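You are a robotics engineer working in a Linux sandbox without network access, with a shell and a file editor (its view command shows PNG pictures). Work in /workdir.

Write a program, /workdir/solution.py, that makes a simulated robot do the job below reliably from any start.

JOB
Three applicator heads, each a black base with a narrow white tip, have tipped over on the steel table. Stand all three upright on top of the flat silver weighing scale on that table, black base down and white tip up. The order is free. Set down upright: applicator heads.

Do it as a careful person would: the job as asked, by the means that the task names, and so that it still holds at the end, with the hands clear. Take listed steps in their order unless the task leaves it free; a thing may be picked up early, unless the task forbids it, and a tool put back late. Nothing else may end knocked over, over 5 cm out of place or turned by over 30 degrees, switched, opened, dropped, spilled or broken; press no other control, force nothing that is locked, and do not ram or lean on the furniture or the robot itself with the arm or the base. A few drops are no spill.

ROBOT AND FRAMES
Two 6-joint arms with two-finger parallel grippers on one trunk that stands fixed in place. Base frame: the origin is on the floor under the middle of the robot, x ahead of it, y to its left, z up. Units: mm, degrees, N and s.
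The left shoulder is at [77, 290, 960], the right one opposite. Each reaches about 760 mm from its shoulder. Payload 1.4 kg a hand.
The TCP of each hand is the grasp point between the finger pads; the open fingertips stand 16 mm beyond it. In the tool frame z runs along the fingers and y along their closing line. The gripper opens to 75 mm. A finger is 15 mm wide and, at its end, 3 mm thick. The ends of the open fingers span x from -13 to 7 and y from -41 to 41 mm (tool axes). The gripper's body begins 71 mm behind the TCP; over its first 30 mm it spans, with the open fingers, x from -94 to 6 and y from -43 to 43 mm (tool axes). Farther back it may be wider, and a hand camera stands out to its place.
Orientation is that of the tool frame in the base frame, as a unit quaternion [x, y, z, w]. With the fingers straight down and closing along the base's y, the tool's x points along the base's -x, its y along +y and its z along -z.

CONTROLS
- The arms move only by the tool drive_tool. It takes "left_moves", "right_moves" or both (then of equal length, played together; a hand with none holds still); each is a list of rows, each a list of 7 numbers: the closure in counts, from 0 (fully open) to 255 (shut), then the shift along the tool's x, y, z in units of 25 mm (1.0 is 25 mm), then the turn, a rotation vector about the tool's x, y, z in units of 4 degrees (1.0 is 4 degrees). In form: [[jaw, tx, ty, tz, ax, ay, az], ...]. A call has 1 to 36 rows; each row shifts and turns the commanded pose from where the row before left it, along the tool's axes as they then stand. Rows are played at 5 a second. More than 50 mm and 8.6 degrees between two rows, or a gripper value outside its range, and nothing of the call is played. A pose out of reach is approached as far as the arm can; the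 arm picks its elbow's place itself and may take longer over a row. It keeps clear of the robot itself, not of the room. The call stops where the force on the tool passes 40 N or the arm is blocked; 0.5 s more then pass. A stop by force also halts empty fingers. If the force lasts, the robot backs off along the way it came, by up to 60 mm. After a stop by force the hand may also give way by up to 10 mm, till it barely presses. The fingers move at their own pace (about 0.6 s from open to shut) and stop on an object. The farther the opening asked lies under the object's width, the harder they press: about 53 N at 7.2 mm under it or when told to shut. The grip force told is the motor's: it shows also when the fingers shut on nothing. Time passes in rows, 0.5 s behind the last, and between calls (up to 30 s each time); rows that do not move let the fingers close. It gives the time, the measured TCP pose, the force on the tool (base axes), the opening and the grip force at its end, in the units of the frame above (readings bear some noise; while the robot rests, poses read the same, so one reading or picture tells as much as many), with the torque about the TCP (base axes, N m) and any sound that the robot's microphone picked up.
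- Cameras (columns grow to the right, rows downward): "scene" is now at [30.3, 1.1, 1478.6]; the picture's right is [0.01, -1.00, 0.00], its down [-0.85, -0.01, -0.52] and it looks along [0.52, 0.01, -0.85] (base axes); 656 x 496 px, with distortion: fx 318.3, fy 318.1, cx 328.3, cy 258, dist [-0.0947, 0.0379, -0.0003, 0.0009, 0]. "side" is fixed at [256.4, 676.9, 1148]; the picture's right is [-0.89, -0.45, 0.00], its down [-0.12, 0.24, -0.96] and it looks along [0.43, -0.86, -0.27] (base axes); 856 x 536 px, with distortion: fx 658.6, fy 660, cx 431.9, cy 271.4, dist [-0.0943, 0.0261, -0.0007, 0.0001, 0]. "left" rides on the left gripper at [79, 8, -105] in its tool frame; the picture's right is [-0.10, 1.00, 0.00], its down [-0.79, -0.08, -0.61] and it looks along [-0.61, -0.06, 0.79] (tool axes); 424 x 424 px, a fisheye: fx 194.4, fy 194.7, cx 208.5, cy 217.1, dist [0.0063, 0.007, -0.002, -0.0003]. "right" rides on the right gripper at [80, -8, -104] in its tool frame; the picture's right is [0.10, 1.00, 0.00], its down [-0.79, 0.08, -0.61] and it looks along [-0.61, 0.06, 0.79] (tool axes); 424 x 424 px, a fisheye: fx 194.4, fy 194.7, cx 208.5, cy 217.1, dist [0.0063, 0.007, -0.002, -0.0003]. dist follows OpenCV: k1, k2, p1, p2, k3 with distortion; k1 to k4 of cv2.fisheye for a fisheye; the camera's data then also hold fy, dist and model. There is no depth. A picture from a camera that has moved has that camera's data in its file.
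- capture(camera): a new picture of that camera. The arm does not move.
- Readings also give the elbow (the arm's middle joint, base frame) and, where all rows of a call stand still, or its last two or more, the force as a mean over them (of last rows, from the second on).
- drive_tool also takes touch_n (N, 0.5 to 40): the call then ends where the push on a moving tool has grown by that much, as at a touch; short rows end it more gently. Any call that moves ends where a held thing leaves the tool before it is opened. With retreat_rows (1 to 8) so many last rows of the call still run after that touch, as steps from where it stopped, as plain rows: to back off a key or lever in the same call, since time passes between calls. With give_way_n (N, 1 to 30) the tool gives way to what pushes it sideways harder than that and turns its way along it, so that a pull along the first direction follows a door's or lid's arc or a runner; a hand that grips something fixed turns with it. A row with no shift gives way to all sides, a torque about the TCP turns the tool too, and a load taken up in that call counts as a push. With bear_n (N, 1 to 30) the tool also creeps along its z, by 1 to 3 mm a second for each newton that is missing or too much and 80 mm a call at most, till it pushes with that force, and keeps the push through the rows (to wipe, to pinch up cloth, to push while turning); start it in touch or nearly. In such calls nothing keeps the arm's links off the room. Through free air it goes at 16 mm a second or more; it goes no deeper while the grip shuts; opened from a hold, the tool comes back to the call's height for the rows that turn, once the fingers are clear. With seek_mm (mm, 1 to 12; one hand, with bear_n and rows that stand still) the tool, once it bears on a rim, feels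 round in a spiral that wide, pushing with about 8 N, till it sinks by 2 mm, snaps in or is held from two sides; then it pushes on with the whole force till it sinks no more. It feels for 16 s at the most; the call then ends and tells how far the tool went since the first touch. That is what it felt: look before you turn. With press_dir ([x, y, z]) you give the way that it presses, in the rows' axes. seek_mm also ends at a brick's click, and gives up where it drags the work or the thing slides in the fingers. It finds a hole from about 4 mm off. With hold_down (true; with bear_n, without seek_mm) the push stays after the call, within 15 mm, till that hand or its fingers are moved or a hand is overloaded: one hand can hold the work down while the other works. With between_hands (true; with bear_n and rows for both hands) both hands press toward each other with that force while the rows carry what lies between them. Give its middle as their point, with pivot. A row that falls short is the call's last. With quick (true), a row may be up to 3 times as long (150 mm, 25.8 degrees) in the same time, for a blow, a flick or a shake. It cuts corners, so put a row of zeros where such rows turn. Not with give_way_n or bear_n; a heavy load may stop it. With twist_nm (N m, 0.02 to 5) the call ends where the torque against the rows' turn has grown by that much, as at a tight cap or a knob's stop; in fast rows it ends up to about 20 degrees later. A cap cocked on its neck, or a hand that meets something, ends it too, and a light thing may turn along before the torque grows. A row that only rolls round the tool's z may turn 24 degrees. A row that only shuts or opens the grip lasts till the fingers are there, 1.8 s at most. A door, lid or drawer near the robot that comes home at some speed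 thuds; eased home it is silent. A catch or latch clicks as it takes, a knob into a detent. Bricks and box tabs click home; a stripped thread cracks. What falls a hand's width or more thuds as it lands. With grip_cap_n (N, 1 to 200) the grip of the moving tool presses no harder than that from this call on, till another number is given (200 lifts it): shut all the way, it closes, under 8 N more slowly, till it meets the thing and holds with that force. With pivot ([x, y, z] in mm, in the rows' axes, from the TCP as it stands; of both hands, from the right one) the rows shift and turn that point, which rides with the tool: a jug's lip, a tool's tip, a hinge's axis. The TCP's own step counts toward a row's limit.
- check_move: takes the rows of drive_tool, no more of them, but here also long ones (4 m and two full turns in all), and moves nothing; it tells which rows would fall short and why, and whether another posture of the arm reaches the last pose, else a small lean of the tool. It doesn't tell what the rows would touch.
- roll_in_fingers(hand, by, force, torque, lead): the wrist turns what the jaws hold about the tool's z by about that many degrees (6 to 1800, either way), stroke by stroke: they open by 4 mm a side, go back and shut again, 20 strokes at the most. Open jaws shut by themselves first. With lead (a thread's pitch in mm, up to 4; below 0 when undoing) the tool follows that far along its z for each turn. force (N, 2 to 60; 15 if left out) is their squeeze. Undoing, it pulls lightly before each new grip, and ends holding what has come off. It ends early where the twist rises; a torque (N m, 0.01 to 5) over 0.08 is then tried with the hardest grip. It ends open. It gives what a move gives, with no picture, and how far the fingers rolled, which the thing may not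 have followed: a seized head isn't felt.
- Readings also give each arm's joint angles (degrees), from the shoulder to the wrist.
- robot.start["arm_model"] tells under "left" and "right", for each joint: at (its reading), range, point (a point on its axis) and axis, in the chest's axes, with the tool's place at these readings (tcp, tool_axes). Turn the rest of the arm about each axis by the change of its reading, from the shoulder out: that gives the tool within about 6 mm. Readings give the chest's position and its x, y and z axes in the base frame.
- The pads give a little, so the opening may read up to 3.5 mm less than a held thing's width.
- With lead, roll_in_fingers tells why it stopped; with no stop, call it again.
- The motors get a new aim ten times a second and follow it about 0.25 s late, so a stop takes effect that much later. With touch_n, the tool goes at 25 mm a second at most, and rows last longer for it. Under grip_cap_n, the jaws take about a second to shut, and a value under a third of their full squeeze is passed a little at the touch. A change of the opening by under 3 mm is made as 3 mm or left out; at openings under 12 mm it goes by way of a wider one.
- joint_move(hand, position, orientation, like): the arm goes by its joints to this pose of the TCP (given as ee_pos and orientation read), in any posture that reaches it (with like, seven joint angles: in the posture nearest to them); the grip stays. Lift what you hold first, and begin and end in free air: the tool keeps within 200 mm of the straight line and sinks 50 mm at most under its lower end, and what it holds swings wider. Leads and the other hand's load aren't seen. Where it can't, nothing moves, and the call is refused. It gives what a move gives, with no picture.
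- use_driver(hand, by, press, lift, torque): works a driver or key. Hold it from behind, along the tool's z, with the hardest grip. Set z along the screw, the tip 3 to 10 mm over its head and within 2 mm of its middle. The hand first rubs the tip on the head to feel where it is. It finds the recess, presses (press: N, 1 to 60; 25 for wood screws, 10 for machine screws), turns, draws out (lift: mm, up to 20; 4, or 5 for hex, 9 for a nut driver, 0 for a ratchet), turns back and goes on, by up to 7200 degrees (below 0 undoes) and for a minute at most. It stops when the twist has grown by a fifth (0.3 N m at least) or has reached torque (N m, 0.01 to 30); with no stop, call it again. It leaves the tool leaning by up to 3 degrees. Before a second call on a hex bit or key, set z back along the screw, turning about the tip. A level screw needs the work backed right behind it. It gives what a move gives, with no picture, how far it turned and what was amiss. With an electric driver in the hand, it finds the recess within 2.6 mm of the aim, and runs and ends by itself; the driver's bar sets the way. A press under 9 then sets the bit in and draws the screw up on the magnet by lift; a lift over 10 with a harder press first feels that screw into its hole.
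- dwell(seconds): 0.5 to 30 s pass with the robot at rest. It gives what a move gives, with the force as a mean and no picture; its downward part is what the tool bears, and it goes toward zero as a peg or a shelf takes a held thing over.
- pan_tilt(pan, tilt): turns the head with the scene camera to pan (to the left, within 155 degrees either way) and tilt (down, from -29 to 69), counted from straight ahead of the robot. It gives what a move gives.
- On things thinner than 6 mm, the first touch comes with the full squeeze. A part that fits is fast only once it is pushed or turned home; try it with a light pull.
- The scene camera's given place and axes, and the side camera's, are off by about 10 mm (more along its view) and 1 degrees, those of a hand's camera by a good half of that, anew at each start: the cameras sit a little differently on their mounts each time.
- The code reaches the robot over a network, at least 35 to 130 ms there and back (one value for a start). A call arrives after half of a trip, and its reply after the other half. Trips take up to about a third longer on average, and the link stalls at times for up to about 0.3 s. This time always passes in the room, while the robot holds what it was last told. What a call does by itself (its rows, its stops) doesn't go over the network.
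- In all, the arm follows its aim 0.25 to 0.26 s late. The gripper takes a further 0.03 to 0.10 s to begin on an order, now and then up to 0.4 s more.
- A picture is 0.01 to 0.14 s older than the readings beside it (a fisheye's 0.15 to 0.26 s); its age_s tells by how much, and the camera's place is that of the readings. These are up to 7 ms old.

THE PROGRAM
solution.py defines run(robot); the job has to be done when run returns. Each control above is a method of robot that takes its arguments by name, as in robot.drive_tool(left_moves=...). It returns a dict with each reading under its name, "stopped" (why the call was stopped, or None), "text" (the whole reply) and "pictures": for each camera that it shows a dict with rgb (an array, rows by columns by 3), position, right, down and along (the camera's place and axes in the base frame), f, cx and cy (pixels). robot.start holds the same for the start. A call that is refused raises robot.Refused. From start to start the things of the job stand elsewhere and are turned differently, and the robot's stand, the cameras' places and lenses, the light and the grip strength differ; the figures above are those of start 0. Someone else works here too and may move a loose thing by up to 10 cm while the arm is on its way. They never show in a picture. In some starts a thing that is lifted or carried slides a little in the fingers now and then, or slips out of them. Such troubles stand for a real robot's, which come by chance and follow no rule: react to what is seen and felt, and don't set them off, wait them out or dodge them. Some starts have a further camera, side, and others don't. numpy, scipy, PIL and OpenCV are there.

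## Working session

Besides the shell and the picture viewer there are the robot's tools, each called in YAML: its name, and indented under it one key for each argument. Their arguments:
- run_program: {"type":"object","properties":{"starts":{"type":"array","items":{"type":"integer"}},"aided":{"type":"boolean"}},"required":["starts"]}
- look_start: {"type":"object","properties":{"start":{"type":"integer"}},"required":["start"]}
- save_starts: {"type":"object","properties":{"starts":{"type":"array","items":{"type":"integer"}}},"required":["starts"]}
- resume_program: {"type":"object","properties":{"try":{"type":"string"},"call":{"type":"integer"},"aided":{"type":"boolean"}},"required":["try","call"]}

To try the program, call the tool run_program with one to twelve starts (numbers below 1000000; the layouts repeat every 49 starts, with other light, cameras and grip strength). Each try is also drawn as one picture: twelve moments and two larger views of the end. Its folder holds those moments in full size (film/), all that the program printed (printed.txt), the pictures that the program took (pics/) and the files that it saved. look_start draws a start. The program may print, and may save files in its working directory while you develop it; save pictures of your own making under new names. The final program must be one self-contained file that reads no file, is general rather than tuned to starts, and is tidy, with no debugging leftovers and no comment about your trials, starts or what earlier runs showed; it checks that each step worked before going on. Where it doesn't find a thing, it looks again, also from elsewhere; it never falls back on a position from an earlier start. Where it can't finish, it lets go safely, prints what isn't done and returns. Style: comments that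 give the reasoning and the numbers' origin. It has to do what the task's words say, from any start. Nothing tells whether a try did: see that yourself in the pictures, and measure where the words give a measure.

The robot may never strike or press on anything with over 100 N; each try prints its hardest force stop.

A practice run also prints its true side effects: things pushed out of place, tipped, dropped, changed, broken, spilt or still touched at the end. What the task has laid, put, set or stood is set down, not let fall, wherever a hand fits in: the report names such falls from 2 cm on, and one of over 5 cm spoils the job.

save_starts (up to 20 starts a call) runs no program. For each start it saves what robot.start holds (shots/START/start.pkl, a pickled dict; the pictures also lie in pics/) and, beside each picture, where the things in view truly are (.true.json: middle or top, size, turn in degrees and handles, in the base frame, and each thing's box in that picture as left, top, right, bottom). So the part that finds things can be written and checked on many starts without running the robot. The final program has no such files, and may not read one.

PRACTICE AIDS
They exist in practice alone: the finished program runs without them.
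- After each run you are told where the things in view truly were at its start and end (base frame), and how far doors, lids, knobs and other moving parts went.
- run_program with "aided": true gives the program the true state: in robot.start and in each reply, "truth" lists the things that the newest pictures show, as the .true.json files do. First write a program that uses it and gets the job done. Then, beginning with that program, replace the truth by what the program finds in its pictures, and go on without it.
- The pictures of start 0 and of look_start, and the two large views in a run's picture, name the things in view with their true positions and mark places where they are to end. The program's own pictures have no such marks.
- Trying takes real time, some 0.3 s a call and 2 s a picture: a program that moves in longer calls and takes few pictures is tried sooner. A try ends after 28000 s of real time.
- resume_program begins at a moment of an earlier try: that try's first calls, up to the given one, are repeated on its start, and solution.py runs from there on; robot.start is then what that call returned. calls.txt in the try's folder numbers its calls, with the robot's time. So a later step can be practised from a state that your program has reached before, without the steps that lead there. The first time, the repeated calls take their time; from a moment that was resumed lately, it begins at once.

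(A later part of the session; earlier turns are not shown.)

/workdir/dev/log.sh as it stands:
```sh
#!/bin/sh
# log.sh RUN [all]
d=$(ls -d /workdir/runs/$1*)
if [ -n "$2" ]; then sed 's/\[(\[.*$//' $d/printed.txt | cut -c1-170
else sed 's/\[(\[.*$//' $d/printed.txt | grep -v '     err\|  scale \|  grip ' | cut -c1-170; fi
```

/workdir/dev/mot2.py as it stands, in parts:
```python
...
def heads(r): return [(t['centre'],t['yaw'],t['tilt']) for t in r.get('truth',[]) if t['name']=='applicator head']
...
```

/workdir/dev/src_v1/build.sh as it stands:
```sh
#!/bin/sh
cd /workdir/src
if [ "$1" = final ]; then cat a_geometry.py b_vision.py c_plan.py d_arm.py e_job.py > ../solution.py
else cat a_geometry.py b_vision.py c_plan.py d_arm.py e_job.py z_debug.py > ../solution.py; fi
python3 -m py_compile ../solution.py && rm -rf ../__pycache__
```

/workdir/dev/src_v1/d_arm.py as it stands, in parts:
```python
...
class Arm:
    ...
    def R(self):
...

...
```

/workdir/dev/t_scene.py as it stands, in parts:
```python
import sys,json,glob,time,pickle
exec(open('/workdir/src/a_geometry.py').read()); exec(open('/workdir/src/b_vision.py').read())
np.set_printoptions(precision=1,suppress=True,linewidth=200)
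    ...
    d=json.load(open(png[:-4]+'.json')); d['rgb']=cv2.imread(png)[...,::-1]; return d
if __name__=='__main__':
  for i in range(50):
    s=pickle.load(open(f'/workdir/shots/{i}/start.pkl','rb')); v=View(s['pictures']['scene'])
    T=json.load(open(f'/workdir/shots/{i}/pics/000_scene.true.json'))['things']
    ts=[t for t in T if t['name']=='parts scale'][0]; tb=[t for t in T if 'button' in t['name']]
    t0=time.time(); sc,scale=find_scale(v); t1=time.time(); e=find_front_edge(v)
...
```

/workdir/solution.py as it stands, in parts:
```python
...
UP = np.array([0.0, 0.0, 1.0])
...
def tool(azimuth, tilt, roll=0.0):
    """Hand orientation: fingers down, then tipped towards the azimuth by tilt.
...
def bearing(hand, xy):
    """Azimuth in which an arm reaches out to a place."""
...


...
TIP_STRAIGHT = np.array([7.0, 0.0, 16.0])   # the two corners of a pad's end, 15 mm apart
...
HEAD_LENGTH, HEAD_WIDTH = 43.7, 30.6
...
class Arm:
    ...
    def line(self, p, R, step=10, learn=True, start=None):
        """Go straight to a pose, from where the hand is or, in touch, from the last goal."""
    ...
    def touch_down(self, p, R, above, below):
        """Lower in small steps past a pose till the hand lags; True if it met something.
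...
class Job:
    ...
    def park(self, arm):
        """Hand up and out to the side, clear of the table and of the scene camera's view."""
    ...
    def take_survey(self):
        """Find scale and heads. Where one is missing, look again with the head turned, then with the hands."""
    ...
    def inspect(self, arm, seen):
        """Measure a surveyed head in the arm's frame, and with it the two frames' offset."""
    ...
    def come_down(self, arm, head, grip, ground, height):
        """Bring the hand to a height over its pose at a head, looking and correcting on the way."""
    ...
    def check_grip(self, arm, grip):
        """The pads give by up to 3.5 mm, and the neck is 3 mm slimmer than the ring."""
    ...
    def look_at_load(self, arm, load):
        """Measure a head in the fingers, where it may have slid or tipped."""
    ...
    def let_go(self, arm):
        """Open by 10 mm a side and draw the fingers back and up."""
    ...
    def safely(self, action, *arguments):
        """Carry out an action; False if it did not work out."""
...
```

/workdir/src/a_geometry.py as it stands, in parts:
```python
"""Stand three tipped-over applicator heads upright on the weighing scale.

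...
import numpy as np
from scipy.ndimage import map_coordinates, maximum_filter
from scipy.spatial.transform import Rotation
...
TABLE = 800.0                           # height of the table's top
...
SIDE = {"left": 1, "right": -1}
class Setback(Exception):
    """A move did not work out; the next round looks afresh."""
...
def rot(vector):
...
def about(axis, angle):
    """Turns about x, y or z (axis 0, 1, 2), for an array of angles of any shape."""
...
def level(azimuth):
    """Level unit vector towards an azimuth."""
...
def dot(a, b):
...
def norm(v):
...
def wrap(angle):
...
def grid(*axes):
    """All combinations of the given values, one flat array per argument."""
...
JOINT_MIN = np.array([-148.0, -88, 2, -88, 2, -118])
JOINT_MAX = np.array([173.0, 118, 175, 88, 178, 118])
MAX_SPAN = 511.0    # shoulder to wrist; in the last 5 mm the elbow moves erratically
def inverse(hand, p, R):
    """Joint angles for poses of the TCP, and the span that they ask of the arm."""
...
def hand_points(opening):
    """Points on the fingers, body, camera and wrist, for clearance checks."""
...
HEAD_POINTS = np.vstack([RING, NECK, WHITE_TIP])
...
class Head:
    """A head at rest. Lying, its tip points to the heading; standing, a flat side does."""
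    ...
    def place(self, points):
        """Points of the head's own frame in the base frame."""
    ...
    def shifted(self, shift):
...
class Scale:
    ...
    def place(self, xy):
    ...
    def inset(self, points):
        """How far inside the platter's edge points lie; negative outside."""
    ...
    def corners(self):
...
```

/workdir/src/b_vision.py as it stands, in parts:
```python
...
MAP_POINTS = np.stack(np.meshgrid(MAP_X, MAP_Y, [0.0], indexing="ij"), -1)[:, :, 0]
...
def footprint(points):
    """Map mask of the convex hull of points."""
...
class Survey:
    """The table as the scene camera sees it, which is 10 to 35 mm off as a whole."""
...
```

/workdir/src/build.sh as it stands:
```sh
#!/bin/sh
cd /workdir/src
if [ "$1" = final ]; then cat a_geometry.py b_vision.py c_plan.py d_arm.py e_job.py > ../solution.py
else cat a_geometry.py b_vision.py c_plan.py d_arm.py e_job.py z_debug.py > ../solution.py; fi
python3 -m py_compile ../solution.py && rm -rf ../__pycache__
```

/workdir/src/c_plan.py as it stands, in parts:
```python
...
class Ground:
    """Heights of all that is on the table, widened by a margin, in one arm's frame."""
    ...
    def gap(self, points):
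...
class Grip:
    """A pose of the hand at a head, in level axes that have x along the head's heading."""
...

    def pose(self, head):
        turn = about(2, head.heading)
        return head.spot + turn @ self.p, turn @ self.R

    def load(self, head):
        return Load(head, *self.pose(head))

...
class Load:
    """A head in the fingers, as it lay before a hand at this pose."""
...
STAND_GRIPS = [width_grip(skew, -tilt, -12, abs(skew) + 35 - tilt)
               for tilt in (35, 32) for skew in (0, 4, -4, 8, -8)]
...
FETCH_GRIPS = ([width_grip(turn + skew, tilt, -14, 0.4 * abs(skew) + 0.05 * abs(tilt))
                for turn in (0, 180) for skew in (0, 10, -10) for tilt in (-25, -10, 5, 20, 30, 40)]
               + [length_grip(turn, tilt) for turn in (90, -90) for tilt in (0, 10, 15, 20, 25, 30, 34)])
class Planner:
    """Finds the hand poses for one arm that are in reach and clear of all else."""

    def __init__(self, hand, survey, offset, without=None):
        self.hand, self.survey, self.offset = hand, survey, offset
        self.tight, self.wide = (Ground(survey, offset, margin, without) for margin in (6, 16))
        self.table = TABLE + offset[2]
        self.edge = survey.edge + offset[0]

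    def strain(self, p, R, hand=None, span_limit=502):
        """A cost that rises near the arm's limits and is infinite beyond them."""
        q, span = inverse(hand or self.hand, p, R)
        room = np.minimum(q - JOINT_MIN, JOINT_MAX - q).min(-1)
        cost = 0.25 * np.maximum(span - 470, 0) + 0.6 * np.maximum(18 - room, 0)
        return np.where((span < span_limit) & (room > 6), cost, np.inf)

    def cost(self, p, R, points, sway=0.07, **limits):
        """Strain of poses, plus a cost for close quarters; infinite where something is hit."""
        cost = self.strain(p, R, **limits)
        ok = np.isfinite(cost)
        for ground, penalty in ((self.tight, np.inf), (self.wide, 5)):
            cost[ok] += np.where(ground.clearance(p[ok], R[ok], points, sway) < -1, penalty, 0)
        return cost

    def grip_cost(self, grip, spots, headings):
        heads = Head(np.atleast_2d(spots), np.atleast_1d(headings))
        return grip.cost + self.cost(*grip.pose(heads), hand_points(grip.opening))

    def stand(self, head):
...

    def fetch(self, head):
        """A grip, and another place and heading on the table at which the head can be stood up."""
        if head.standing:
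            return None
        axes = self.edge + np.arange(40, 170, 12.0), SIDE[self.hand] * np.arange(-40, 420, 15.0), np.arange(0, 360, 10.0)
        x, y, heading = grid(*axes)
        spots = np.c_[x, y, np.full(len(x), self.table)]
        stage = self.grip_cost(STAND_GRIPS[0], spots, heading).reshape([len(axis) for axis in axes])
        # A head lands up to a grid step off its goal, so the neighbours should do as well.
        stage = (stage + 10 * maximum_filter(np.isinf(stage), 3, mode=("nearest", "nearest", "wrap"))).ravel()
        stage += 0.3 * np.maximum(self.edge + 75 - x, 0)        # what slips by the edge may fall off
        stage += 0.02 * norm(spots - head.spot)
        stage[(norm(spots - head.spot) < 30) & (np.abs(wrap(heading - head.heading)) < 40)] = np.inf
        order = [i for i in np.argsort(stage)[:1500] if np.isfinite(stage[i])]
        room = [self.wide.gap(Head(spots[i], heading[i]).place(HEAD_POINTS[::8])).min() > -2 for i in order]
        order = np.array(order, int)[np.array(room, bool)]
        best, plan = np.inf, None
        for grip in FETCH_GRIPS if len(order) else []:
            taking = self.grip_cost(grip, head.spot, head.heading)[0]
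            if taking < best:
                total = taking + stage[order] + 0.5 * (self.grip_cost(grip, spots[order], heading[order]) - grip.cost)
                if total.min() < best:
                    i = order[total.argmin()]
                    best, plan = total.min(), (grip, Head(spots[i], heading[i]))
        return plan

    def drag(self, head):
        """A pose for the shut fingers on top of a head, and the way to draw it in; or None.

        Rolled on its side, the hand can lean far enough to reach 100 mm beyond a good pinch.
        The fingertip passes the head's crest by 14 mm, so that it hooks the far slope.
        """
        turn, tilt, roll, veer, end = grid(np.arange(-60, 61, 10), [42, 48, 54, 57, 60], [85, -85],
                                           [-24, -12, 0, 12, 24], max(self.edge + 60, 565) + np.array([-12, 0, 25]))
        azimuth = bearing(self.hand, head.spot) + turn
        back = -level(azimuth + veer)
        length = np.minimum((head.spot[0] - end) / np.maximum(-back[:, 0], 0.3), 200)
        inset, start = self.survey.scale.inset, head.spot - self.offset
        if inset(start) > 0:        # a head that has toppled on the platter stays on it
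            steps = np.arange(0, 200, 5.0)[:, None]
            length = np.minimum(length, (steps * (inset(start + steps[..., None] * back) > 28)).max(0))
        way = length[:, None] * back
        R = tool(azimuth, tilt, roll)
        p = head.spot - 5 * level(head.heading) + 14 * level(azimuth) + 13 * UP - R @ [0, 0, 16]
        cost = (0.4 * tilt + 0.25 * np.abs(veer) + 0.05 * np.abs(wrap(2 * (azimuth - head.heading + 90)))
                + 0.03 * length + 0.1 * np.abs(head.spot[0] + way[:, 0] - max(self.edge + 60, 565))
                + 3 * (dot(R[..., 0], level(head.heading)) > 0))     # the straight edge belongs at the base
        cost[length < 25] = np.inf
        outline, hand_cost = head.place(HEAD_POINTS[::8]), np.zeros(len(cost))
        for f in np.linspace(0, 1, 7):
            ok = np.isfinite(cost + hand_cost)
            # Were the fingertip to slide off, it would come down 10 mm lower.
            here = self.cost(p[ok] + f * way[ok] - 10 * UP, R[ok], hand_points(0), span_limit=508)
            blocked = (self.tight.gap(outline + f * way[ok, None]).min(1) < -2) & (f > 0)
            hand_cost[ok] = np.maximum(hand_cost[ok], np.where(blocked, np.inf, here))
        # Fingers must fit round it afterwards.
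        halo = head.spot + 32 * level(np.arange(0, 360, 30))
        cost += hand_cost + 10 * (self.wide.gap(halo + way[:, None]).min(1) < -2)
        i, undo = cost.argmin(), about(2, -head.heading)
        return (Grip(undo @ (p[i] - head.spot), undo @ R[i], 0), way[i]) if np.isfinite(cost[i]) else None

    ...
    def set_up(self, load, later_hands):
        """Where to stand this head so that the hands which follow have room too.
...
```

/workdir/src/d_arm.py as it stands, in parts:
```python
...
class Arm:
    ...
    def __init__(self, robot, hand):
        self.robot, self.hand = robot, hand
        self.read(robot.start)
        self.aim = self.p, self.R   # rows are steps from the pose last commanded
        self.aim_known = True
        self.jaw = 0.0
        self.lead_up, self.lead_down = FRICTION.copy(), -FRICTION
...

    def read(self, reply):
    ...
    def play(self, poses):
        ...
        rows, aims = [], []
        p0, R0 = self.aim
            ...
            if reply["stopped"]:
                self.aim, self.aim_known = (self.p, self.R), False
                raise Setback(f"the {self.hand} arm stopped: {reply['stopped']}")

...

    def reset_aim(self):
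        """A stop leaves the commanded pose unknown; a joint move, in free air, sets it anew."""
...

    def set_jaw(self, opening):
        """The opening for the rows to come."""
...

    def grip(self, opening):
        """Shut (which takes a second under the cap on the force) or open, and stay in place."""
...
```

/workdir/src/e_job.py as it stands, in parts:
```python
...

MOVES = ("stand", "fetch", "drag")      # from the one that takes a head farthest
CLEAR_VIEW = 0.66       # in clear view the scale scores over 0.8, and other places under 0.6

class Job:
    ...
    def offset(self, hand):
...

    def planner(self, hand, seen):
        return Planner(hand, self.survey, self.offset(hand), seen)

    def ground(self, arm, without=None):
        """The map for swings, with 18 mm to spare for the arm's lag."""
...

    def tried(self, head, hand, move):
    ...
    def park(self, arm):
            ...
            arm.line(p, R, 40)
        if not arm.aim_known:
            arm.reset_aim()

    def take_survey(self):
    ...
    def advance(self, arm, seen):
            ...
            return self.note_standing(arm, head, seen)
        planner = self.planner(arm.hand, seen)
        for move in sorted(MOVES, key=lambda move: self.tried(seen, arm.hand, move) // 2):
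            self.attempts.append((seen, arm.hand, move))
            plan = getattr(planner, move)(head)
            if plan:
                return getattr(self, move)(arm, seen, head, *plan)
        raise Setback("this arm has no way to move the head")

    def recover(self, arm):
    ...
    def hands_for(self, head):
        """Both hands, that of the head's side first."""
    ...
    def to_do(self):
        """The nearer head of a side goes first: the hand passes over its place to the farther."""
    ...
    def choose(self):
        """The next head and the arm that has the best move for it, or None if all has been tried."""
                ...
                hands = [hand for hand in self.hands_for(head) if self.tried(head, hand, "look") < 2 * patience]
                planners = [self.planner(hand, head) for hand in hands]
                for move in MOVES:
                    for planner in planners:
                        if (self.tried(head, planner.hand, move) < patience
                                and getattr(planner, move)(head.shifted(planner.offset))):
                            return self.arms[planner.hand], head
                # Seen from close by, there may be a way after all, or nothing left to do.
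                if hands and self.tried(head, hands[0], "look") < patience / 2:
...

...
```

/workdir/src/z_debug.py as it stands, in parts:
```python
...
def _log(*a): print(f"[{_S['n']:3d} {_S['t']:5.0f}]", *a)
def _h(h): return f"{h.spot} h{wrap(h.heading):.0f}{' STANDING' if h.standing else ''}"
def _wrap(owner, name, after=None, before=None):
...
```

View /workdir/runs/009_start994/film.png

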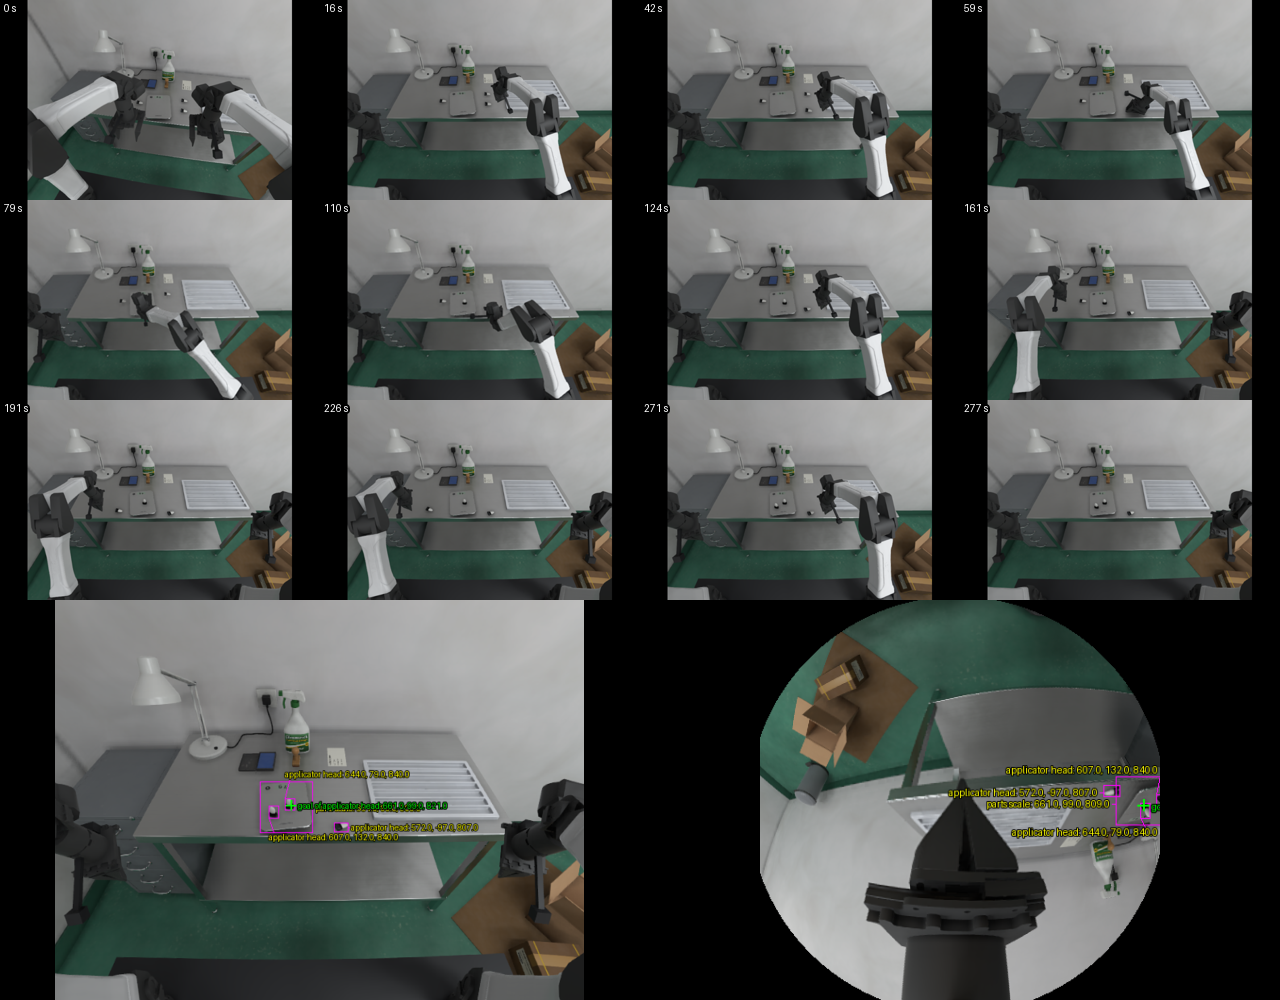

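View /tmp/m.png

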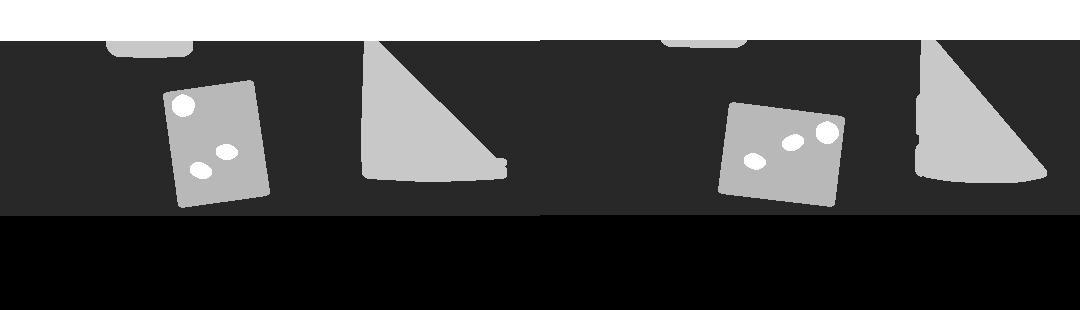

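```bash
cd /workdir; dev/log.sh 009_start981 all | cut -c1-200 | grep -n -A32 'FETCH left' | head -120
```

```text
188:[136   254] FETCH left w43.7 tilt34 cost18 -> [618.2 260.  785.9] h-120
189-[137   258]      err [ 1.3  1.  -0.2] [-0.2 -0.4 -0. ] at [590.4 159.5 855. ] D478 w59.8 F [-6.5  4.2  0.3]
190-[138   258]    fit 0.92 [590.  168.  785.8] h-71 d [-2.8  6.5 -0. ] lean [-3.3  2.5] 
191-[139   260]      err [ 1.1 -2.5  0.2] [-0.  -0.4  0.1] at [587.3 162.7 827.4] D464 w59.8 F [ 5.  -2.3 -0.8]
192-[140   260]    fit 0.89 [594.3 172.7 785.1] h-72 d [ 4.3  4.6 -0.8] lean [-4.3  2.6] 
193-[141   262]      err [ 1.3 -0.2  1.5] [ 0.3 -0.3 -0.3] at [591.8 169.6 812.9] D463 w59.8 F [0.2 0.2 1.3]
194-[142   263]      err [ 1.  -1.5  6.9] [-0.3 -0.3 -0.1] at [591.5 168.3 809.3] D462 w59.6 F [ 0.4 -0.6  5.2]
195-[143   263]    fit 0.81 [596.1 172.9 785.4] h-73 d [1.9 0.3 0.3] lean [-5.1  2.9] 
196-[143   263]   in place, miss [ 1.5 -1.3  4.6]
197-   STOP t: 268.0
198-left_ee_pos: [595.8, 165.6, 806.5]
199-left_orientation: [-0.145, 0.942, 0.076, 0.294]
200-left_contact_force: [0.2, -0.5, 0.3]
201-left_mean force: [-0.26, -0.47, 2.4]
202-left_moment: [-0.01, 0.01, 0.01]
203-left_grip_width: 0.0
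204-left_finger_force: 32.3
205-left_joint angles: [18.6, 54.5, 0.0, 67.9, 29.9, 112.7, 30.4]
206-left_elbow: [283.0, 224.8, 1113.0]
207-right_ee_pos: [299.2, -429.2, 975.7]
208-right_orientation: [0.169, 0.969, -0.03, 0.176]
209-right_contact_force: [0.9, -0.1, -0.6]
210-right_mean force: [1.44, -0.43, 0.27]
211-right_moment: [-0.02, 0.0, -0.04]
212-right_grip_width: 0.0
213-right_finger_force: 0.1
214-right_joint angle
215-Setback: the left arm stopped: stopped in row 7 (left hand): the held thing left the tool; the commanded pose is now the measured one.
216-   STOP t: 269.0
217-left_ee_pos: [595.3, 164.9, 807.9]
218-left_orientation: [-0.144, 0.942, 0.076, 0.292]
219-left_contact_force: [-0.1, 0.8, 0.3]
220-left_moment: [0.0, 0.01, 0.01]
--
262:[153   284] FETCH left w43.7 tilt25 cost12 -> [608.  260.  784.5] h-120
263-[154   286]      err [-1.5 -1.3  0.3] [ 0.2  0.4 -0.4] at [566.6 133.7 854.4] D474 w59.8 F [-6.8  3.7 -0.1]
264-[155   286]    fit 0.94 [561.3 142.9 788.1] h-107 d [-10.4   7.2   3.7] lean [-4.9  2.3] 
265-[156   288]      err [-0.4 -2.4 -0.4] [-0.2 -0.1 -0.1] at [557.3 140.  829.3] D454 w59.8 F [ 5.8 -2.1  0.5]
266-[157   288]    fit 0.89 [566.1 145.2 786.4] h-106 d [ 4.9  2.3 -1.7] lean [-5.8  2.3] 
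267-[158   290]      err [1.4 1.1 1.2] [ 0.1 -0.1 -0.1] at [564.  145.7 814.2] D455 w59.8 F [-5.   2.3  0.4]
268-[159   292]      err [0.9 0.6 8.5] [ 0.1 -0.2 -0. ] at [563.5 145.2 812.5] D454 w59.8 F [-1.7  0.5  5.8]
269-[160   292]    fit 0.80 [566.4 145.6 787.2] h-106 d [0.3 0.4 0.8] lean [-5.4  2.5] 
270-[161   293]      err [-0.9 -0.4 -4.3] [-0.   0.1 -0.1] at [562.6 144.8 818.2] D456 w59.8 F [-0.4  0.4 -2.5]
271-[162   294]      err [-0.9  0.5  0.2] [-0.1 -0.1  0.1] at [561.9 145.5 814. ] D453 w59.8 F [-0.3 -0.4  1.3]
272-[163   296]      err [-0.4  0.9  7.8] [ 0.  -0.1  0.1] at [562.4 145.9 812.6] D454 w59.8 F [-3.3  0.7  5. ]
273-[164   296]    fit 0.81 [566.7 145.9 787. ] h-106 d [ 0.3  0.3 -0.2] lean [-4.8  2.2] 
274-[164   296]   in place, miss [-0.4 -0.8  6. ]
275-[165   299]    grip 0 -> 43.7
276-[166   301]      err [0.7 0.7 0. ] [ 0.1 -0.1  0.1] at [565.4 144.3 829.6] D457 w43.7 F [-1.  0. -2.]
277-[167   303]      err [2.2 0.7 1.5] [ 0.3 -0.6  0. ] at [601.6 271.2 828.1] D468 w43.7 F [ 0.  -1.   0.1]
278-[168   305]      err [ 0.2  0.9 -0.2] [-0.2 -0.1  0. ] at [599.6 271.4 814.4] D465 w43.7 F [-1.8 -0.5  1.6]
279-[169   306]      err [0.1 0.4 2.5] [-0.3 -0.2 -0.1] at [599.5 270.9 813.1] D464 w43.7 F [2.2 0.2 3.1]
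280-[170   308]      err [ 0.2 -0.1  6.3] [-0.2 -0.1  0.2] at [599.6 270.4 812.9] D465 w43.7 F [-4.4 -0.1  2.9]
281-[171   308]    touch True [0.3 0.7 6.7]
282-[172   310]    grip 64 -> 63.7
283-[173   313]      err [0.9 0.4 0.1] [-0.2 -0.2 -0.2] at [590.4 277.9 887.3] D472 w63.7 F [-0.8 -0.4 -2.5]
284-[174   317]      err [0.  2.4 2.5] [ 0.7 -0.5  0.2] at [300.  432.4 972.5] D329 w0.0 F [3.1 1.3 1.6]
285-[175   317]    scale () 0.94 [692.4  -2.2] -158
286-[175   317] SURVEY edge 540.0 ['[604.1 291.3 800. ] h-121', '[678.6 -44.4 818. ] h32 STANDING DONE', '[699.   22.2 818. ] h25 STANDING DONE'] 
287-[176   322]      err [-2.8  0.2  1.4] [-0.2  0.2  0.1] at [550.3 353.3 865.9] D458 w0.0 F [-5.5 -1.   0. ]
288-[177   322]    fit 0.95 [604.8 265.4 792.3] h-118 d [-3.3 -2.7  7.8] lean [-6.4  1.3] 
289-[177   322]    fit 0.60 [631.2 271.3 779.2] h46 STANDING d [23.1  3.2 -5.3] lean [ 0.5 -0.1] 
290-[178   322]    scale (6,) 0.94 [692.4  -2.2] -158
291-[178   322]    scale (130,) 0.94 [692.4  -2.2] -158
292-[178   322]   inspected left [604.8 265.4 792.3] h-118 offset [  0.7 -25.8  -7.7]
293-[178   322] STAND left w30.6 tilt35 cost0
294-[178   322]   spot [633.7 -14.3 810.3] az-29 tilt55 of 58 inset50
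```

```bash
cd /workdir; cp -r src dev/src_v2; python3 - <<'E'
import re
p='/workdir/src/c_plan.py'; s=open(p).read()

s=s.replace('''    def pose(self, head):
        turn = about(2, head.heading)
        return head.spot + turn @ self.p, turn @ self.R
''','''    def pose(self, head):
        """The closing line follows the head's lean; the tilt stays, as the reach depends on it."""
        lean, closing = np.array([-head.lean[1], head.lean[0], 0]), self.R[:, 1]
        turn = about(2, head.heading) @ rot(lean - dot(lean, closing) * closing)
        return head.spot + turn @ self.p, turn @ self.R
''')

s=s.replace('''    """Finds the hand poses for one arm that are in reach and clear of all else."""

    def __init__(self, hand, survey, offset, without=None):
        self.hand, self.survey, self.offset = hand, survey, offset
        self.tight, self.wide = (Ground(survey, offset, margin, without) for margin in (6, 16))
        self.table = TABLE + offset[2]
        self.edge = survey.edge + offset[0]

    def strain(self, p, R, hand=None, span_limit=502):
        """A cost that rises near the arm's limits and is infinite beyond them."""
        q, span = inverse(hand or self.hand, p, R)
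        room = np.minimum(q - JOINT_MIN, JOINT_MAX - q).min(-1)
        cost = 0.25 * np.maximum(span - 470, 0) + 0.6 * np.maximum(18 - room, 0)
        return np.where((span < span_limit) & (room > 6), cost, np.inf)
''','''    """Finds the hand poses for one arm that are in reach and clear of all else.

    A closer look shifts a head by some millimetres, so plans leave that much to spare
    in reach, joint range and room. A snug planner, the last resort, leaves next to none.
    """

    def __init__(self, hand, survey, offset, without=None, snug=False):
        self.hand, self.survey, self.offset, self.snug = hand, survey, offset, snug
        self.tight, self.wide = (Ground(survey, offset, margin, without) for margin in (2 if snug else 6, 16))
        self.table = TABLE + offset[2]
        self.edge = survey.edge + offset[0]

    def strain(self, p, R, hand=None, stretch=False):
        """A cost that rises near the arm's limits and is infinite beyond them."""
        q, span = inverse(hand or self.hand, p, R)
        room = np.minimum(q - JOINT_MIN, JOINT_MAX - q).min(-1)
        cost = 0.25 * np.maximum(span - 470, 0) + 0.6 * np.maximum(18 - room, 0)
        spare = np.minimum(MAX_SPAN - span, 1.5 * room)
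        return np.where(spare > (3 if stretch or self.snug else 9), cost, np.inf)
''')
s=s.replace("hand_points(0), span_limit=508)","hand_points(0), stretch=True)")

a=s.index('    def fetch(self, head):'); b=s.index('    def drag(self, head):')
s=s[:a]+'''    def fetch(self, head):
        """A grip, and another place and heading on the table at which the head can be stood up.

        Failing that, one from which a second grip can take it to such a place.
        """
        taking = [(self.grip_cost(grip, head.spot, head.heading)[0], grip) for grip in FETCH_GRIPS]
        taking = [(cost, grip) for cost, grip in taking if np.isfinite(cost)]
        if head.standing or not taking:
            return None
        axes = (self.edge + np.arange(28, 150, 11.0), SIDE[self.hand] * np.arange(-40, 420, 12.0),
                np.arange(0, 360, 7.5))
        x, y, headings = grid(*axes)
        spots = np.c_[x, y, np.full(len(x), self.table)]
        outline = Head(np.zeros(3), -90.0).place(HEAD_POINTS[::16])
        lying = spots[:, None] + outline @ about(2, -90 - headings)
        lodging = np.where(self.wide.gap(lying).min(1) > -2, 0, np.inf)
        lodging += 0.3 * np.maximum(self.edge + 75 - x, 0)      # what slips by the edge may fall off
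        lodging[(norm(spots - head.spot) < 20) & (np.abs(wrap(headings - head.heading)) < 20)] = np.inf

        def costs(grip, wanted):
            cost, ok = np.full(len(x), np.inf), np.isfinite(wanted)
            cost[ok] = self.grip_cost(grip, spots[ok], headings[ok])
            return cost

        def best_move(onward):
            # A head lands up to a grid step off its goal, so the neighbours should do as well.
            stuck = uniform_filter(np.isinf(onward).reshape([len(axis) for axis in axes]) * 1.0, 3,
                                   mode=("nearest", "nearest", "wrap")).ravel()
            value = onward + 25 * stuck + lodging + 0.02 * norm(spots - head.spot)
            value[np.argsort(value)[1500:]] = np.inf
            totals = np.array([cost + value + 0.5 * (costs(grip, value) - grip.cost) for cost, grip in taking])
            k, i = np.unravel_index(totals.argmin(), totals.shape)
            return (taking[k][1], Head(spots[i], headings[i])) if np.isfinite(totals[k, i]) else None

        standing = costs(STAND_GRIPS[0], lodging)
        plan = best_move(standing)
        if not plan:
            second = [(costs(grip, lodging), (costs(grip, standing) + standing + lodging).min()) for grip in FETCH_GRIPS]
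            plan = best_move(np.min([cost + onward for cost, onward in second], 0))
        return plan

'''+s[b:]
s=s.replace("cost[length < 25] = np.inf","cost[length < (20 if self.snug else 45)] = np.inf")
open(p,'w').write(s)

p='/workdir/src/a_geometry.py'; s=open(p).read()
s=s.replace("map_coordinates, maximum_filter","map_coordinates, uniform_filter")
open(p,'w').write(s)

p='/workdir/src/d_arm.py'; s=open(p).read()
s=s.replace("        self.aim_known = True\n        self.jaw","        self.jaw")
s=s.replace("self.aim, self.aim_known = (self.p, self.R), False","self.aim = self.p, self.R")
a=s.index('    def reset_aim'); b=s.index('    def set_jaw')
s=s[:a]+s[b:]
open(p,'w').write(s)

p='/workdir/src/e_job.py'; s=open(p).read()
s=s.replace('''        if not arm.aim_known:
            arm.reset_aim()
''','')
s=s.replace('''    def planner(self, hand, seen):
        return Planner(hand, self.survey, self.offset(hand), seen)
''','''    def planner(self, hand, seen, snug=False):
        return Planner(hand, self.survey, self.offset(hand), seen, snug)
''')
s=s.replace('''        planner = self.planner(arm.hand, seen)
        for move in sorted(MOVES, key=lambda move: self.tried(seen, arm.hand, move) // 2):
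            self.attempts.append((seen, arm.hand, move))
            plan = getattr(planner, move)(head)
            if plan:
                return getattr(self, move)(arm, seen, head, *plan)
        raise Setback("this arm has no way to move the head")
''','''        for move in sorted(MOVES, key=lambda move: self.tried(seen, arm.hand, move) // 2):
            self.attempts.append((seen, arm.hand, move))
            plan = self.plan(move, arm.hand, seen, head)
            if plan:
                return getattr(self, move[0])(arm, seen, head, *plan)
        raise Setback("this arm has no way to move the head")
''')
s=s.replace('''    def ground(self, arm, without=None):''','''    def plan(self, move, hand, seen, head):
        kind, snug = move
        return getattr(self.planner(hand, seen, snug), kind)(head)

    def ground(self, arm, without=None):''')
s=s.replace('''                planners = [self.planner(hand, head) for hand in hands]
                for move in MOVES:
                    for planner in planners:
                        if (self.tried(head, planner.hand, move) < patience
                                and getattr(planner, move)(head.shifted(planner.offset))):
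                            return self.arms[planner.hand], head
''','''                for move in MOVES:
                    for hand in hands:
                        if (self.tried(head, hand, move) < patience
                                and self.plan(move, hand, head, head.shifted(self.offset(hand)))):
                            return self.arms[hand], head
''')
s=s.replace('''MOVES = ("stand", "fetch", "drag")      # from the one that takes a head farthest
''','''# (kind, snug), from the move that takes a head farthest and leaves the most to spare
MOVES = [(kind, snug) for snug in (False, True) for kind in ("stand", "fetch", "drag")]
''')
open(p,'w').write(s)
E
cat > dev/t_plan.py <<'E'
from t_scene import *
for f in 'c_plan d_arm e_job'.split(): exec(open(f'/workdir/src/{f}.py').read())
def layout(i,err=8):
    T=json.load(open(f'/workdir/shots/{i}/pics/000_scene.true.json'))['things']
    ts=[t for t in T if t['name']=='parts scale'][0]
    hs=sorted([t['centre'] for t in T if t['name']=='applicator head'])
    dx,dy=hs[0][0]-600,hs[0][1]+132
    cl=(MAP_POINTS[...,0]>545+dx)&(MAP_POINTS[...,1]<-247+dy)
    return Survey(Scale(np.r_[ts['centre'][:2],818.],ts['yaw']-90),480+err+dx,cl,[Head(np.r_[h[:2],800.],-90.) for h in hs],[])
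def desc(hand,p,R):
    q,D=inverse(hand,p,R); return f"tilt{np.degrees(np.arccos(-R[2,2])):.0f} D{D:.0f} roll{q[5]:.0f}"
class A:
    def __init__(s,h): s.hand=h
def solve(S,out=print,rng=None):
    J=Job.__new__(Job); J.arms={h:A(h) for h in SIDE}; J.offsets={}; J.survey=S; J.attempts=[]; seq=''
    N=lambda s,n=None: rng.normal(0,s,n) if rng else 0*np.ones(n or ())
    for rnd in range(20):
        c=J.choose()
        if not c: break
        hand,h=c[0].hand,c[1]; k=S.heads.index(h); J.attempts.append((h,hand,'look'))
        for move in sorted(MOVES,key=lambda m:J.tried(h,hand,m)//2):
            J.attempts.append((h,hand,move)); plan=J.plan(move,hand,h,h)
            if plan: break
        if not plan: out('   NO PLAN',hand,h); seq+='?'; continue
        move,snug=move
        g=plan[0]; seq+=(move[0] if hand=='right' else move[0].upper())+"'"*snug
        if move=='stand':
            r=J.planner(hand,h).set_up(g.load(h),[J.hands_for(x)[0] for x in J.to_do() if x is not h])
            if r is None: out('   NO SPOT'); seq+='!'; continue
            out('  ',hand,'stand',h.spot[:2],g.cost,desc(hand,*g.pose(h)),'->',r[0][:2],f'inset{S.scale.inset(r[0]):.0f}',desc(hand,r[1],r[2])); S.heads[k]=Head(r[0],np.degrees(np.arctan2(r[2][1,2],r[2][0,2])),True); S.done.append(S.heads[k])
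        elif move=='fetch':
            t=plan[1]; out('  ',hand,'fetch',h.spot[:2],f'h{wrap(h.heading):.0f}',g.width,desc(hand,*g.pose(h)),'->',t.spot[:2],wrap(t.heading),desc(hand,*g.pose(t))); S.heads[k]=Head(t.spot+np.r_[N(3,2),0],t.heading+N(2.5))
        else:
            v=plan[1]; out('  ',hand,'drag',h.spot[:2],f'h{wrap(h.heading):.0f}',desc(hand,*g.pose(h)),v[:2]); S.heads[k]=Head(h.spot+v+np.r_[N(7,2),0],h.heading+N(16))
    return len(S.done),seq
def disturb(S,rng):
    for _ in range(200):
        k=rng.integers(4); d=rng.uniform(40,100)*level(rng.uniform(0,360)); T=copy.deepcopy(S)
        if k<3: T.heads[k]=Head(T.heads[k].spot+d,-90+rng.uniform(-30,30))
        else: T.scale=Scale(T.scale.middle+d,T.scale.heading)
        ok=T.scale.corners()[:,0].min()>T.edge and not (footprint(T.scale.corners())&T.clutter).any() and T.scale.corners()[:,0].max()<T.edge+330
        for h in T.heads: ok&=Ground(T,np.zeros(3),16,h).gap(h.place(HEAD_POINTS[::8])).min()>-2 and T.edge+30<h.spot[0]<765
        if ok: return T,k
if __name__=='__main__':
  mode=sys.argv[1]; ids=eval(sys.argv[2]); verbose=len(sys.argv)>3
  for i in ids:
    rng=np.random.default_rng(i); S=layout(i%49,rng.uniform(6,14)); k=None
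    if mode=='d': S,k=disturb(S,rng)
    t0=time.time(); hs=[h.spot[:2] for h in S.heads]; r=solve(S,print if verbose else lambda *a:None,rng)
    print('==',i,k,S.scale.middle[:2],f'{wrap(S.scale.heading):.0f} e{S.edge:.0f}',r,f'{time.time()-t0:.0f}s',[(h.spot[:2],round(h.heading)) for h in S.heads if h not in S.done] or '',flush=True)
E
cd dev; (python3 t_plan.py n "range(0,49,2)" > /tmp/a.txt 2>&1 & python3 t_plan.py n "range(1,49,2)" > /tmp/b.txt 2>&1; wait); cat /tmp/a.txt /tmp/b.txt | sort -k2 -n
```

```text
== 0 None [613.  34.] 8 e491 (3, 'sdsFS') 1s 
== 1 None [689. -19.] -159 e540 (3, 'fsdsDFS') 1s 
== 2 None [646.  55.] 177 e488 (3, 'sdfsFS') 1s 
== 3 None [594.   3.] 1 e487 (3, 'sdfsFS') 1s 
== 4 None [669.  -4.] -3 e494 (3, 'sdsFS') 1s 
== 5 None [574.  85.] -1 e492 (3, 'sdsFS') 1s 
== 6 None [587.  84.] -164 e490 (3, 'sdfsFS') 1s 
== 7 None [644.  77.] -174 e491 (3, 'sdsFS') 1s 
== 8 None [695. -20.] -16 e539 (3, 'fsdfsDFS') 2s 
== 9 None [619.  44.] 171 e493 (3, 'sdfsFS') 1s 
== 10 None [568.  86.] 4 e494 (3, 'sdsFS') 1s 
== 11 None [634.  75.] 11 e487 (3, 'sdsFS') 1s 
== 12 None [713.  31.] -82 e538 (3, 'fsdsDFS') 1s 
== 13 None [624. 105.] 178 e493 (3, 'sdsFS') 1s 
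== 14 None [661.  99.] 8 e543 (3, 'dfsdfsDFS') 2s 
== 15 None [649. -21.] -84 e492 (3, 'sdfsFS') 1s 
== 16 None [610.  31.] -165 e491 (3, 'sdfsFS') 1s 
== 17 None [595.  20.] 93 e493 (3, 'sdfsFS') 1s 
== 18 None [666. -29.] 90 e489 (3, 'sdsFS') 1s 
== 19 None [594.  -3.] -174 e489 (3, 'sdsFS') 1s 
== 20 None [630. -17.] 160 e488 (3, 'sdsFS') 1s 
== 21 None [648.  36.] 162 e492 (3, 'sdfsFS') 1s 
== 22 None [633. -23.] -13 e539 (3, 'fsdfsDFS') 2s 
== 23 None [644. -12.] 6 e492 (3, 'sdfsFS') 1s 
== 24 None [639.  28.] -98 e489 (3, 'sdfsFS') 1s 
== 25 None [663. -22.] -175 e487 (3, 'sdfsFS') 1s 
== 26 None [580.  30.] -168 e490 (3, 'sdfsFS') 1s 
== 27 None [649. -36.] 172 e492 (3, 'sdsFS') 1s 
== 28 None [621.  87.] -6 e493 (3, 'sdsFS') 1s 
== 29 None [591.  42.] 11 e486 (3, 'sdfsFS') 1s 
== 30 None [582. 115.] 1 e488 (3, 'sdsDFS') 2s 
== 31 None [598.  36.] -3 e493 (3, 'sdfsFS') 1s 
== 32 None [628.  66.] -177 e487 (3, 'sdsFS') 1s 
== 33 None [641.  90.] -91 e490 (3, 'sdsDFS') 2s 
== 34 None [657.  40.] 169 e486 (3, 'sdsFS') 1s 
== 35 None [623.  23.] -94 e489 (3, 'sdsFS') 1s 
== 36 None [587.  22.] 16 e487 (3, 'sdfsFS') 1s 
== 37 None [575.   4.] 5 e492 (3, 'sdfsFS') 1s 
== 38 None [670.  15.] -7 e490 (3, 'sdfsFS') 1s 
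== 39 None [577.  45.] -8 e490 (3, 'sdfsFS') 1s 
== 40 None [586. -49.] -180 e492 (3, 'sdsFS') 1s 
== 41 None [590.  34.] 10 e494 (3, 'sdfsFS') 1s 
== 42 None [632.  75.] -96 e542 (3, 'dffsdffsDFS') 4s 
== 43 None [637.  88.] -17 e491 (3, 'sdfsFS') 1s 
== 44 None [597.  26.] -160 e487 (3, 'sdfsFS') 1s 
== 45 None [588.  49.] 177 e491 (3, 'sdfsFS') 1s 
== 46 None [604.  69.] -6 e493 (3, 'sdfsFS') 1s 
== 47 None [632. -28.] 166 e542 (3, 'fsdfsDFS') 2s 
== 48 None [657.  32.] 2 e489 (3, 'sdfsFS') 1s 
```

```bash
cd /workdir/dev; (timeout 550 python3 t_plan.py d "range(0,294,2)" > /tmp/a.txt 2>&1 & timeout 550 python3 t_plan.py d "range(1,294,2)" > /tmp/b.txt 2>&1; wait); cat /tmp/a.txt /tmp/b.txt | wc -l; cat /tmp/a.txt /tmp/b.txt | sort -k2 -n | grep -v "(3, '[a-zA-Z]*')" | cut -c1-200
```

```text
125
                  ^^^
                  ^^^
    if mode=='d': S,k=disturb(S,rng)
    if mode=='d': S,k=disturb(S,rng)
  File "/workdir/dev/t_plan.py", line 48, in <module>
  File "/workdir/dev/t_plan.py", line 48, in <module>
Traceback (most recent call last):
Traceback (most recent call last):
TypeError: cannot unpack non-iterable NoneType object
TypeError: cannot unpack non-iterable NoneType object
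== 161 2 [661.  99.] 8 e540 (2, 'dfs?DFS?') 4s [(array([746.2, -27.9]), -85)]
```

```bash
cd /workdir/dev; python3 - <<'E'
s=open('t_plan.py').read()
s=s.replace("ok=T.scale.corners()[:,0].min()>T.edge and not (footprint(T.scale.corners())&T.clutter).any() and T.scale.corners()[:,0].max()<T.edge+330","ok=k<3 or T.scale.corners()[:,0].min()>T.edge-10 and not (footprint(T.scale.corners())&T.clutter).any() and T.scale.corners()[:,0].max()<T.edge+300")
s=s.replace("        if ok: return T,k\n","        if ok: return T,k\n    return S,None\n")
s=s.replace("Ground(T,np.zeros(3),16,h)","Ground(T,np.zeros(3),10,h)")
open('t_plan.py','w').write(s)
E
(timeout 560 python3 t_plan.py d "range(0,490,2)" > /tmp/a.txt 2>&1 & timeout 560 python3 t_plan.py d "range(1,490,2)" > /tmp/b.txt 2>&1; wait); cat /tmp/a.txt /tmp/b.txt | wc -l; cat /tmp/a.txt /tmp/b.txt | sort -k2 -n | grep -v "(3, '[a-zA-Z]*')" | cut -c1-200
```

```text
490
== 40 2 [586. -49.] -180 e492 (2, 's?FS?') 2s [(array([ 763.8, -127.6]), -113)]
== 106 1 [695. -20.] -16 e544 (3, "fsdfsDF'S") 11s 
== 140 2 [632.  75.] -96 e541 (2, 'dfs?DFS?') 3s [(array([763.8,  -0.7]), -84)]
== 161 2 [661.  99.] 8 e540 (2, 'dfs?DFS?') 3s [(array([746.2, -27.9]), -85)]
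== 224 2 [621.  87.] -6 e490 (2, 's?FS?') 2s [(array([759.4, -33.2]), -72)]
== 226 2 [582. 115.] 1 e491 (2, 's?DFS?') 3s [(array([759.8, -34.1]), -93)]
== 335 0 [590.  34.] 10 e489 (3, "f'sdsFS") 1s 
== 402 2 [568.  86.] 4 e488 (3, "sd'fsFS") 1s 
== 420 2 [621.  87.] -6 e492 (2, 's?FS?') 2s [(array([764.7, -40.4]), -99)]
== 434 2 [632.  75.] -96 e538 (2, 'dfs?DFS?') 4s [(array([757.5, -30.6]), -94)]
```

```bash
cd /workdir; python3 - <<'E'
p='/workdir/src/c_plan.py'; s=open(p).read()
s=s.replace("[42, 48, 54, 57, 60], [85, -85],","[42, 48, 54, 57, 60, 63, 66], [85, -85],")
s=s.replace('''        p = head.spot - 5 * level(head.heading) + 14 * level(azimuth) + 13 * UP - R @ [0, 0, 16]
''','''        # Were the fingertip to slide off, it would come down 10 mm lower.
        past, drop = (8, 3) if self.snug else (14, 10)
        p = head.spot - 5 * level(head.heading) + past * level(azimuth) + 13 * UP - R @ [0, 0, 16]
''')
s=s.replace('''            # Were the fingertip to slide off, it would come down 10 mm lower.
            here = self.cost(p[ok] + f * way[ok] - 10 * UP,''','''            here = self.cost(p[ok] + f * way[ok] - drop * UP,''')
open(p,'w').write(s)
E
cd dev; python3 t_plan.py d "[40,140,161,224,226,420,434]"
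cat > z_exp.py <<'E'


def _lg(turn, tilt, bias, short):
    R = about(1, bias) @ tool(turn, tilt)
    p = -short * level(turn) + 26 * np.sin(np.radians(bias)) * UP - R @ TIP_STRAIGHT
    return Grip(p, R, 60, HEAD_LENGTH, 0)
_CASES = CASES
def _run(robot):
    global GRIP_N
    job = Job(robot)
    for arm in job.arms.values(): job.park(arm)
    hand = HAND_; arm = job.arms[hand]
    home = None; k = 0; fails = 0
    while k < len(_CASES) and fails < 6:
        tilt, bias, short, force = _CASES[k]
        job.take_survey()
        hs = [h for h in job.survey.heads if job.hands_for(h)[0] == hand and h.spot[0] < 660]
        if not hs: break
        seen = min(hs, key=lambda h: h.spot[0])
        try:
            head = job.inspect(arm, seen); ground = job.ground(arm, seen)
            home = home or Head(head.spot.copy() + [-10, 0, 0], bearing(hand, head.spot) - 90 - 10 * SIDE[hand] * 0)
            while k < len(_CASES):
                tilt, bias, short, force = _CASES[k]
                turn = 90 if abs(wrap(head.heading + 90 - bearing(hand, head.spot))) < 90 else -90
                grip = _lg(turn, tilt, bias, short)
                head = job.come_down(arm, head, grip, ground, 0)
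                miss = (arm.p - grip.pose(head)[0]) @ about(2, head.heading)
                k += 1; GRIP_N = force; w1 = w2 = 0
                tag = f'RES {hand} tilt{tilt} bias{bias} F{force} short {short - miss[1] * turn / 90:5.1f} dz {miss[2]:4.1f} lean {head.lean[0]:4.1f}'
                try:
                    arm.grip(0); w1 = arm.opening; job.put_back = arm.p, arm.R; load = Load(head, arm.p, arm.R)
                    GRIP_N = 15
                    arm.line(arm.p + 18 * UP, arm.R); w2 = arm.opening
                finally:
                    GRIP_N = 15
                    print(tag, 'w', w1, w2)
                job.check_grip(arm, grip)
                l2 = job.look_at_load(arm, load); print('RES     moved', l2.head.spot - head.spot, round(l2.head.heading - head.heading), np.array(l2.head.lean) - head.lean)
                p, R = grip.pose(replace(head, spot=np.r_[home.spot[:2], head.spot[2]], heading=home.heading))
                arm.line(p + 20 * UP, R); arm.touch_down(p, R, 10, 24); job.let_go(arm)
                head = replace(head, spot=np.r_[home.spot[:2], head.spot[2]], heading=home.heading)
        except Setback as e:
            print('RES   setback', e); fails += 1
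            job.safely(job.recover, arm) or job.safely(job.recover, arm)
            job.safely(job.park, arm) or job.safely(job.park, arm)
E
cd ..; src/build.sh; sed 's/CASES$/CASES/; s/_CASES = CASES/_CASES = [(t, 6, s, 15) for s in (3, 5, 1, 7, -1, 9, -3) for t in (25, 34)]/; s/HAND_;/"right";/' dev/z_exp.py >> solution.py; python3 -m py_compile solution.py; rm -rf __pycache__
```

```text
== 40 2 [586. -49.] -180 e492 (3, "sd'fsFS") 1s 
== 140 2 [632.  75.] -96 e541 (2, 'dfs?DFS?') 4s [(array([763.8,  -0.7]), -84)]
== 161 2 [661.  99.] 8 e540 (3, 'dfsdfsDFS') 2s 
== 224 2 [621.  87.] -6 e490 (3, "sd'sFS") 1s 
== 226 2 [582. 115.] 1 e491 (3, "sd'fsDFS") 2s 
== 420 2 [621.  87.] -6 e492 (3, "sd'fsFS") 1s 
== 434 2 [632.  75.] -96 e538 (2, 'dfs?DFS?') 4s [(array([757.5, -30.6]), -94)]
```

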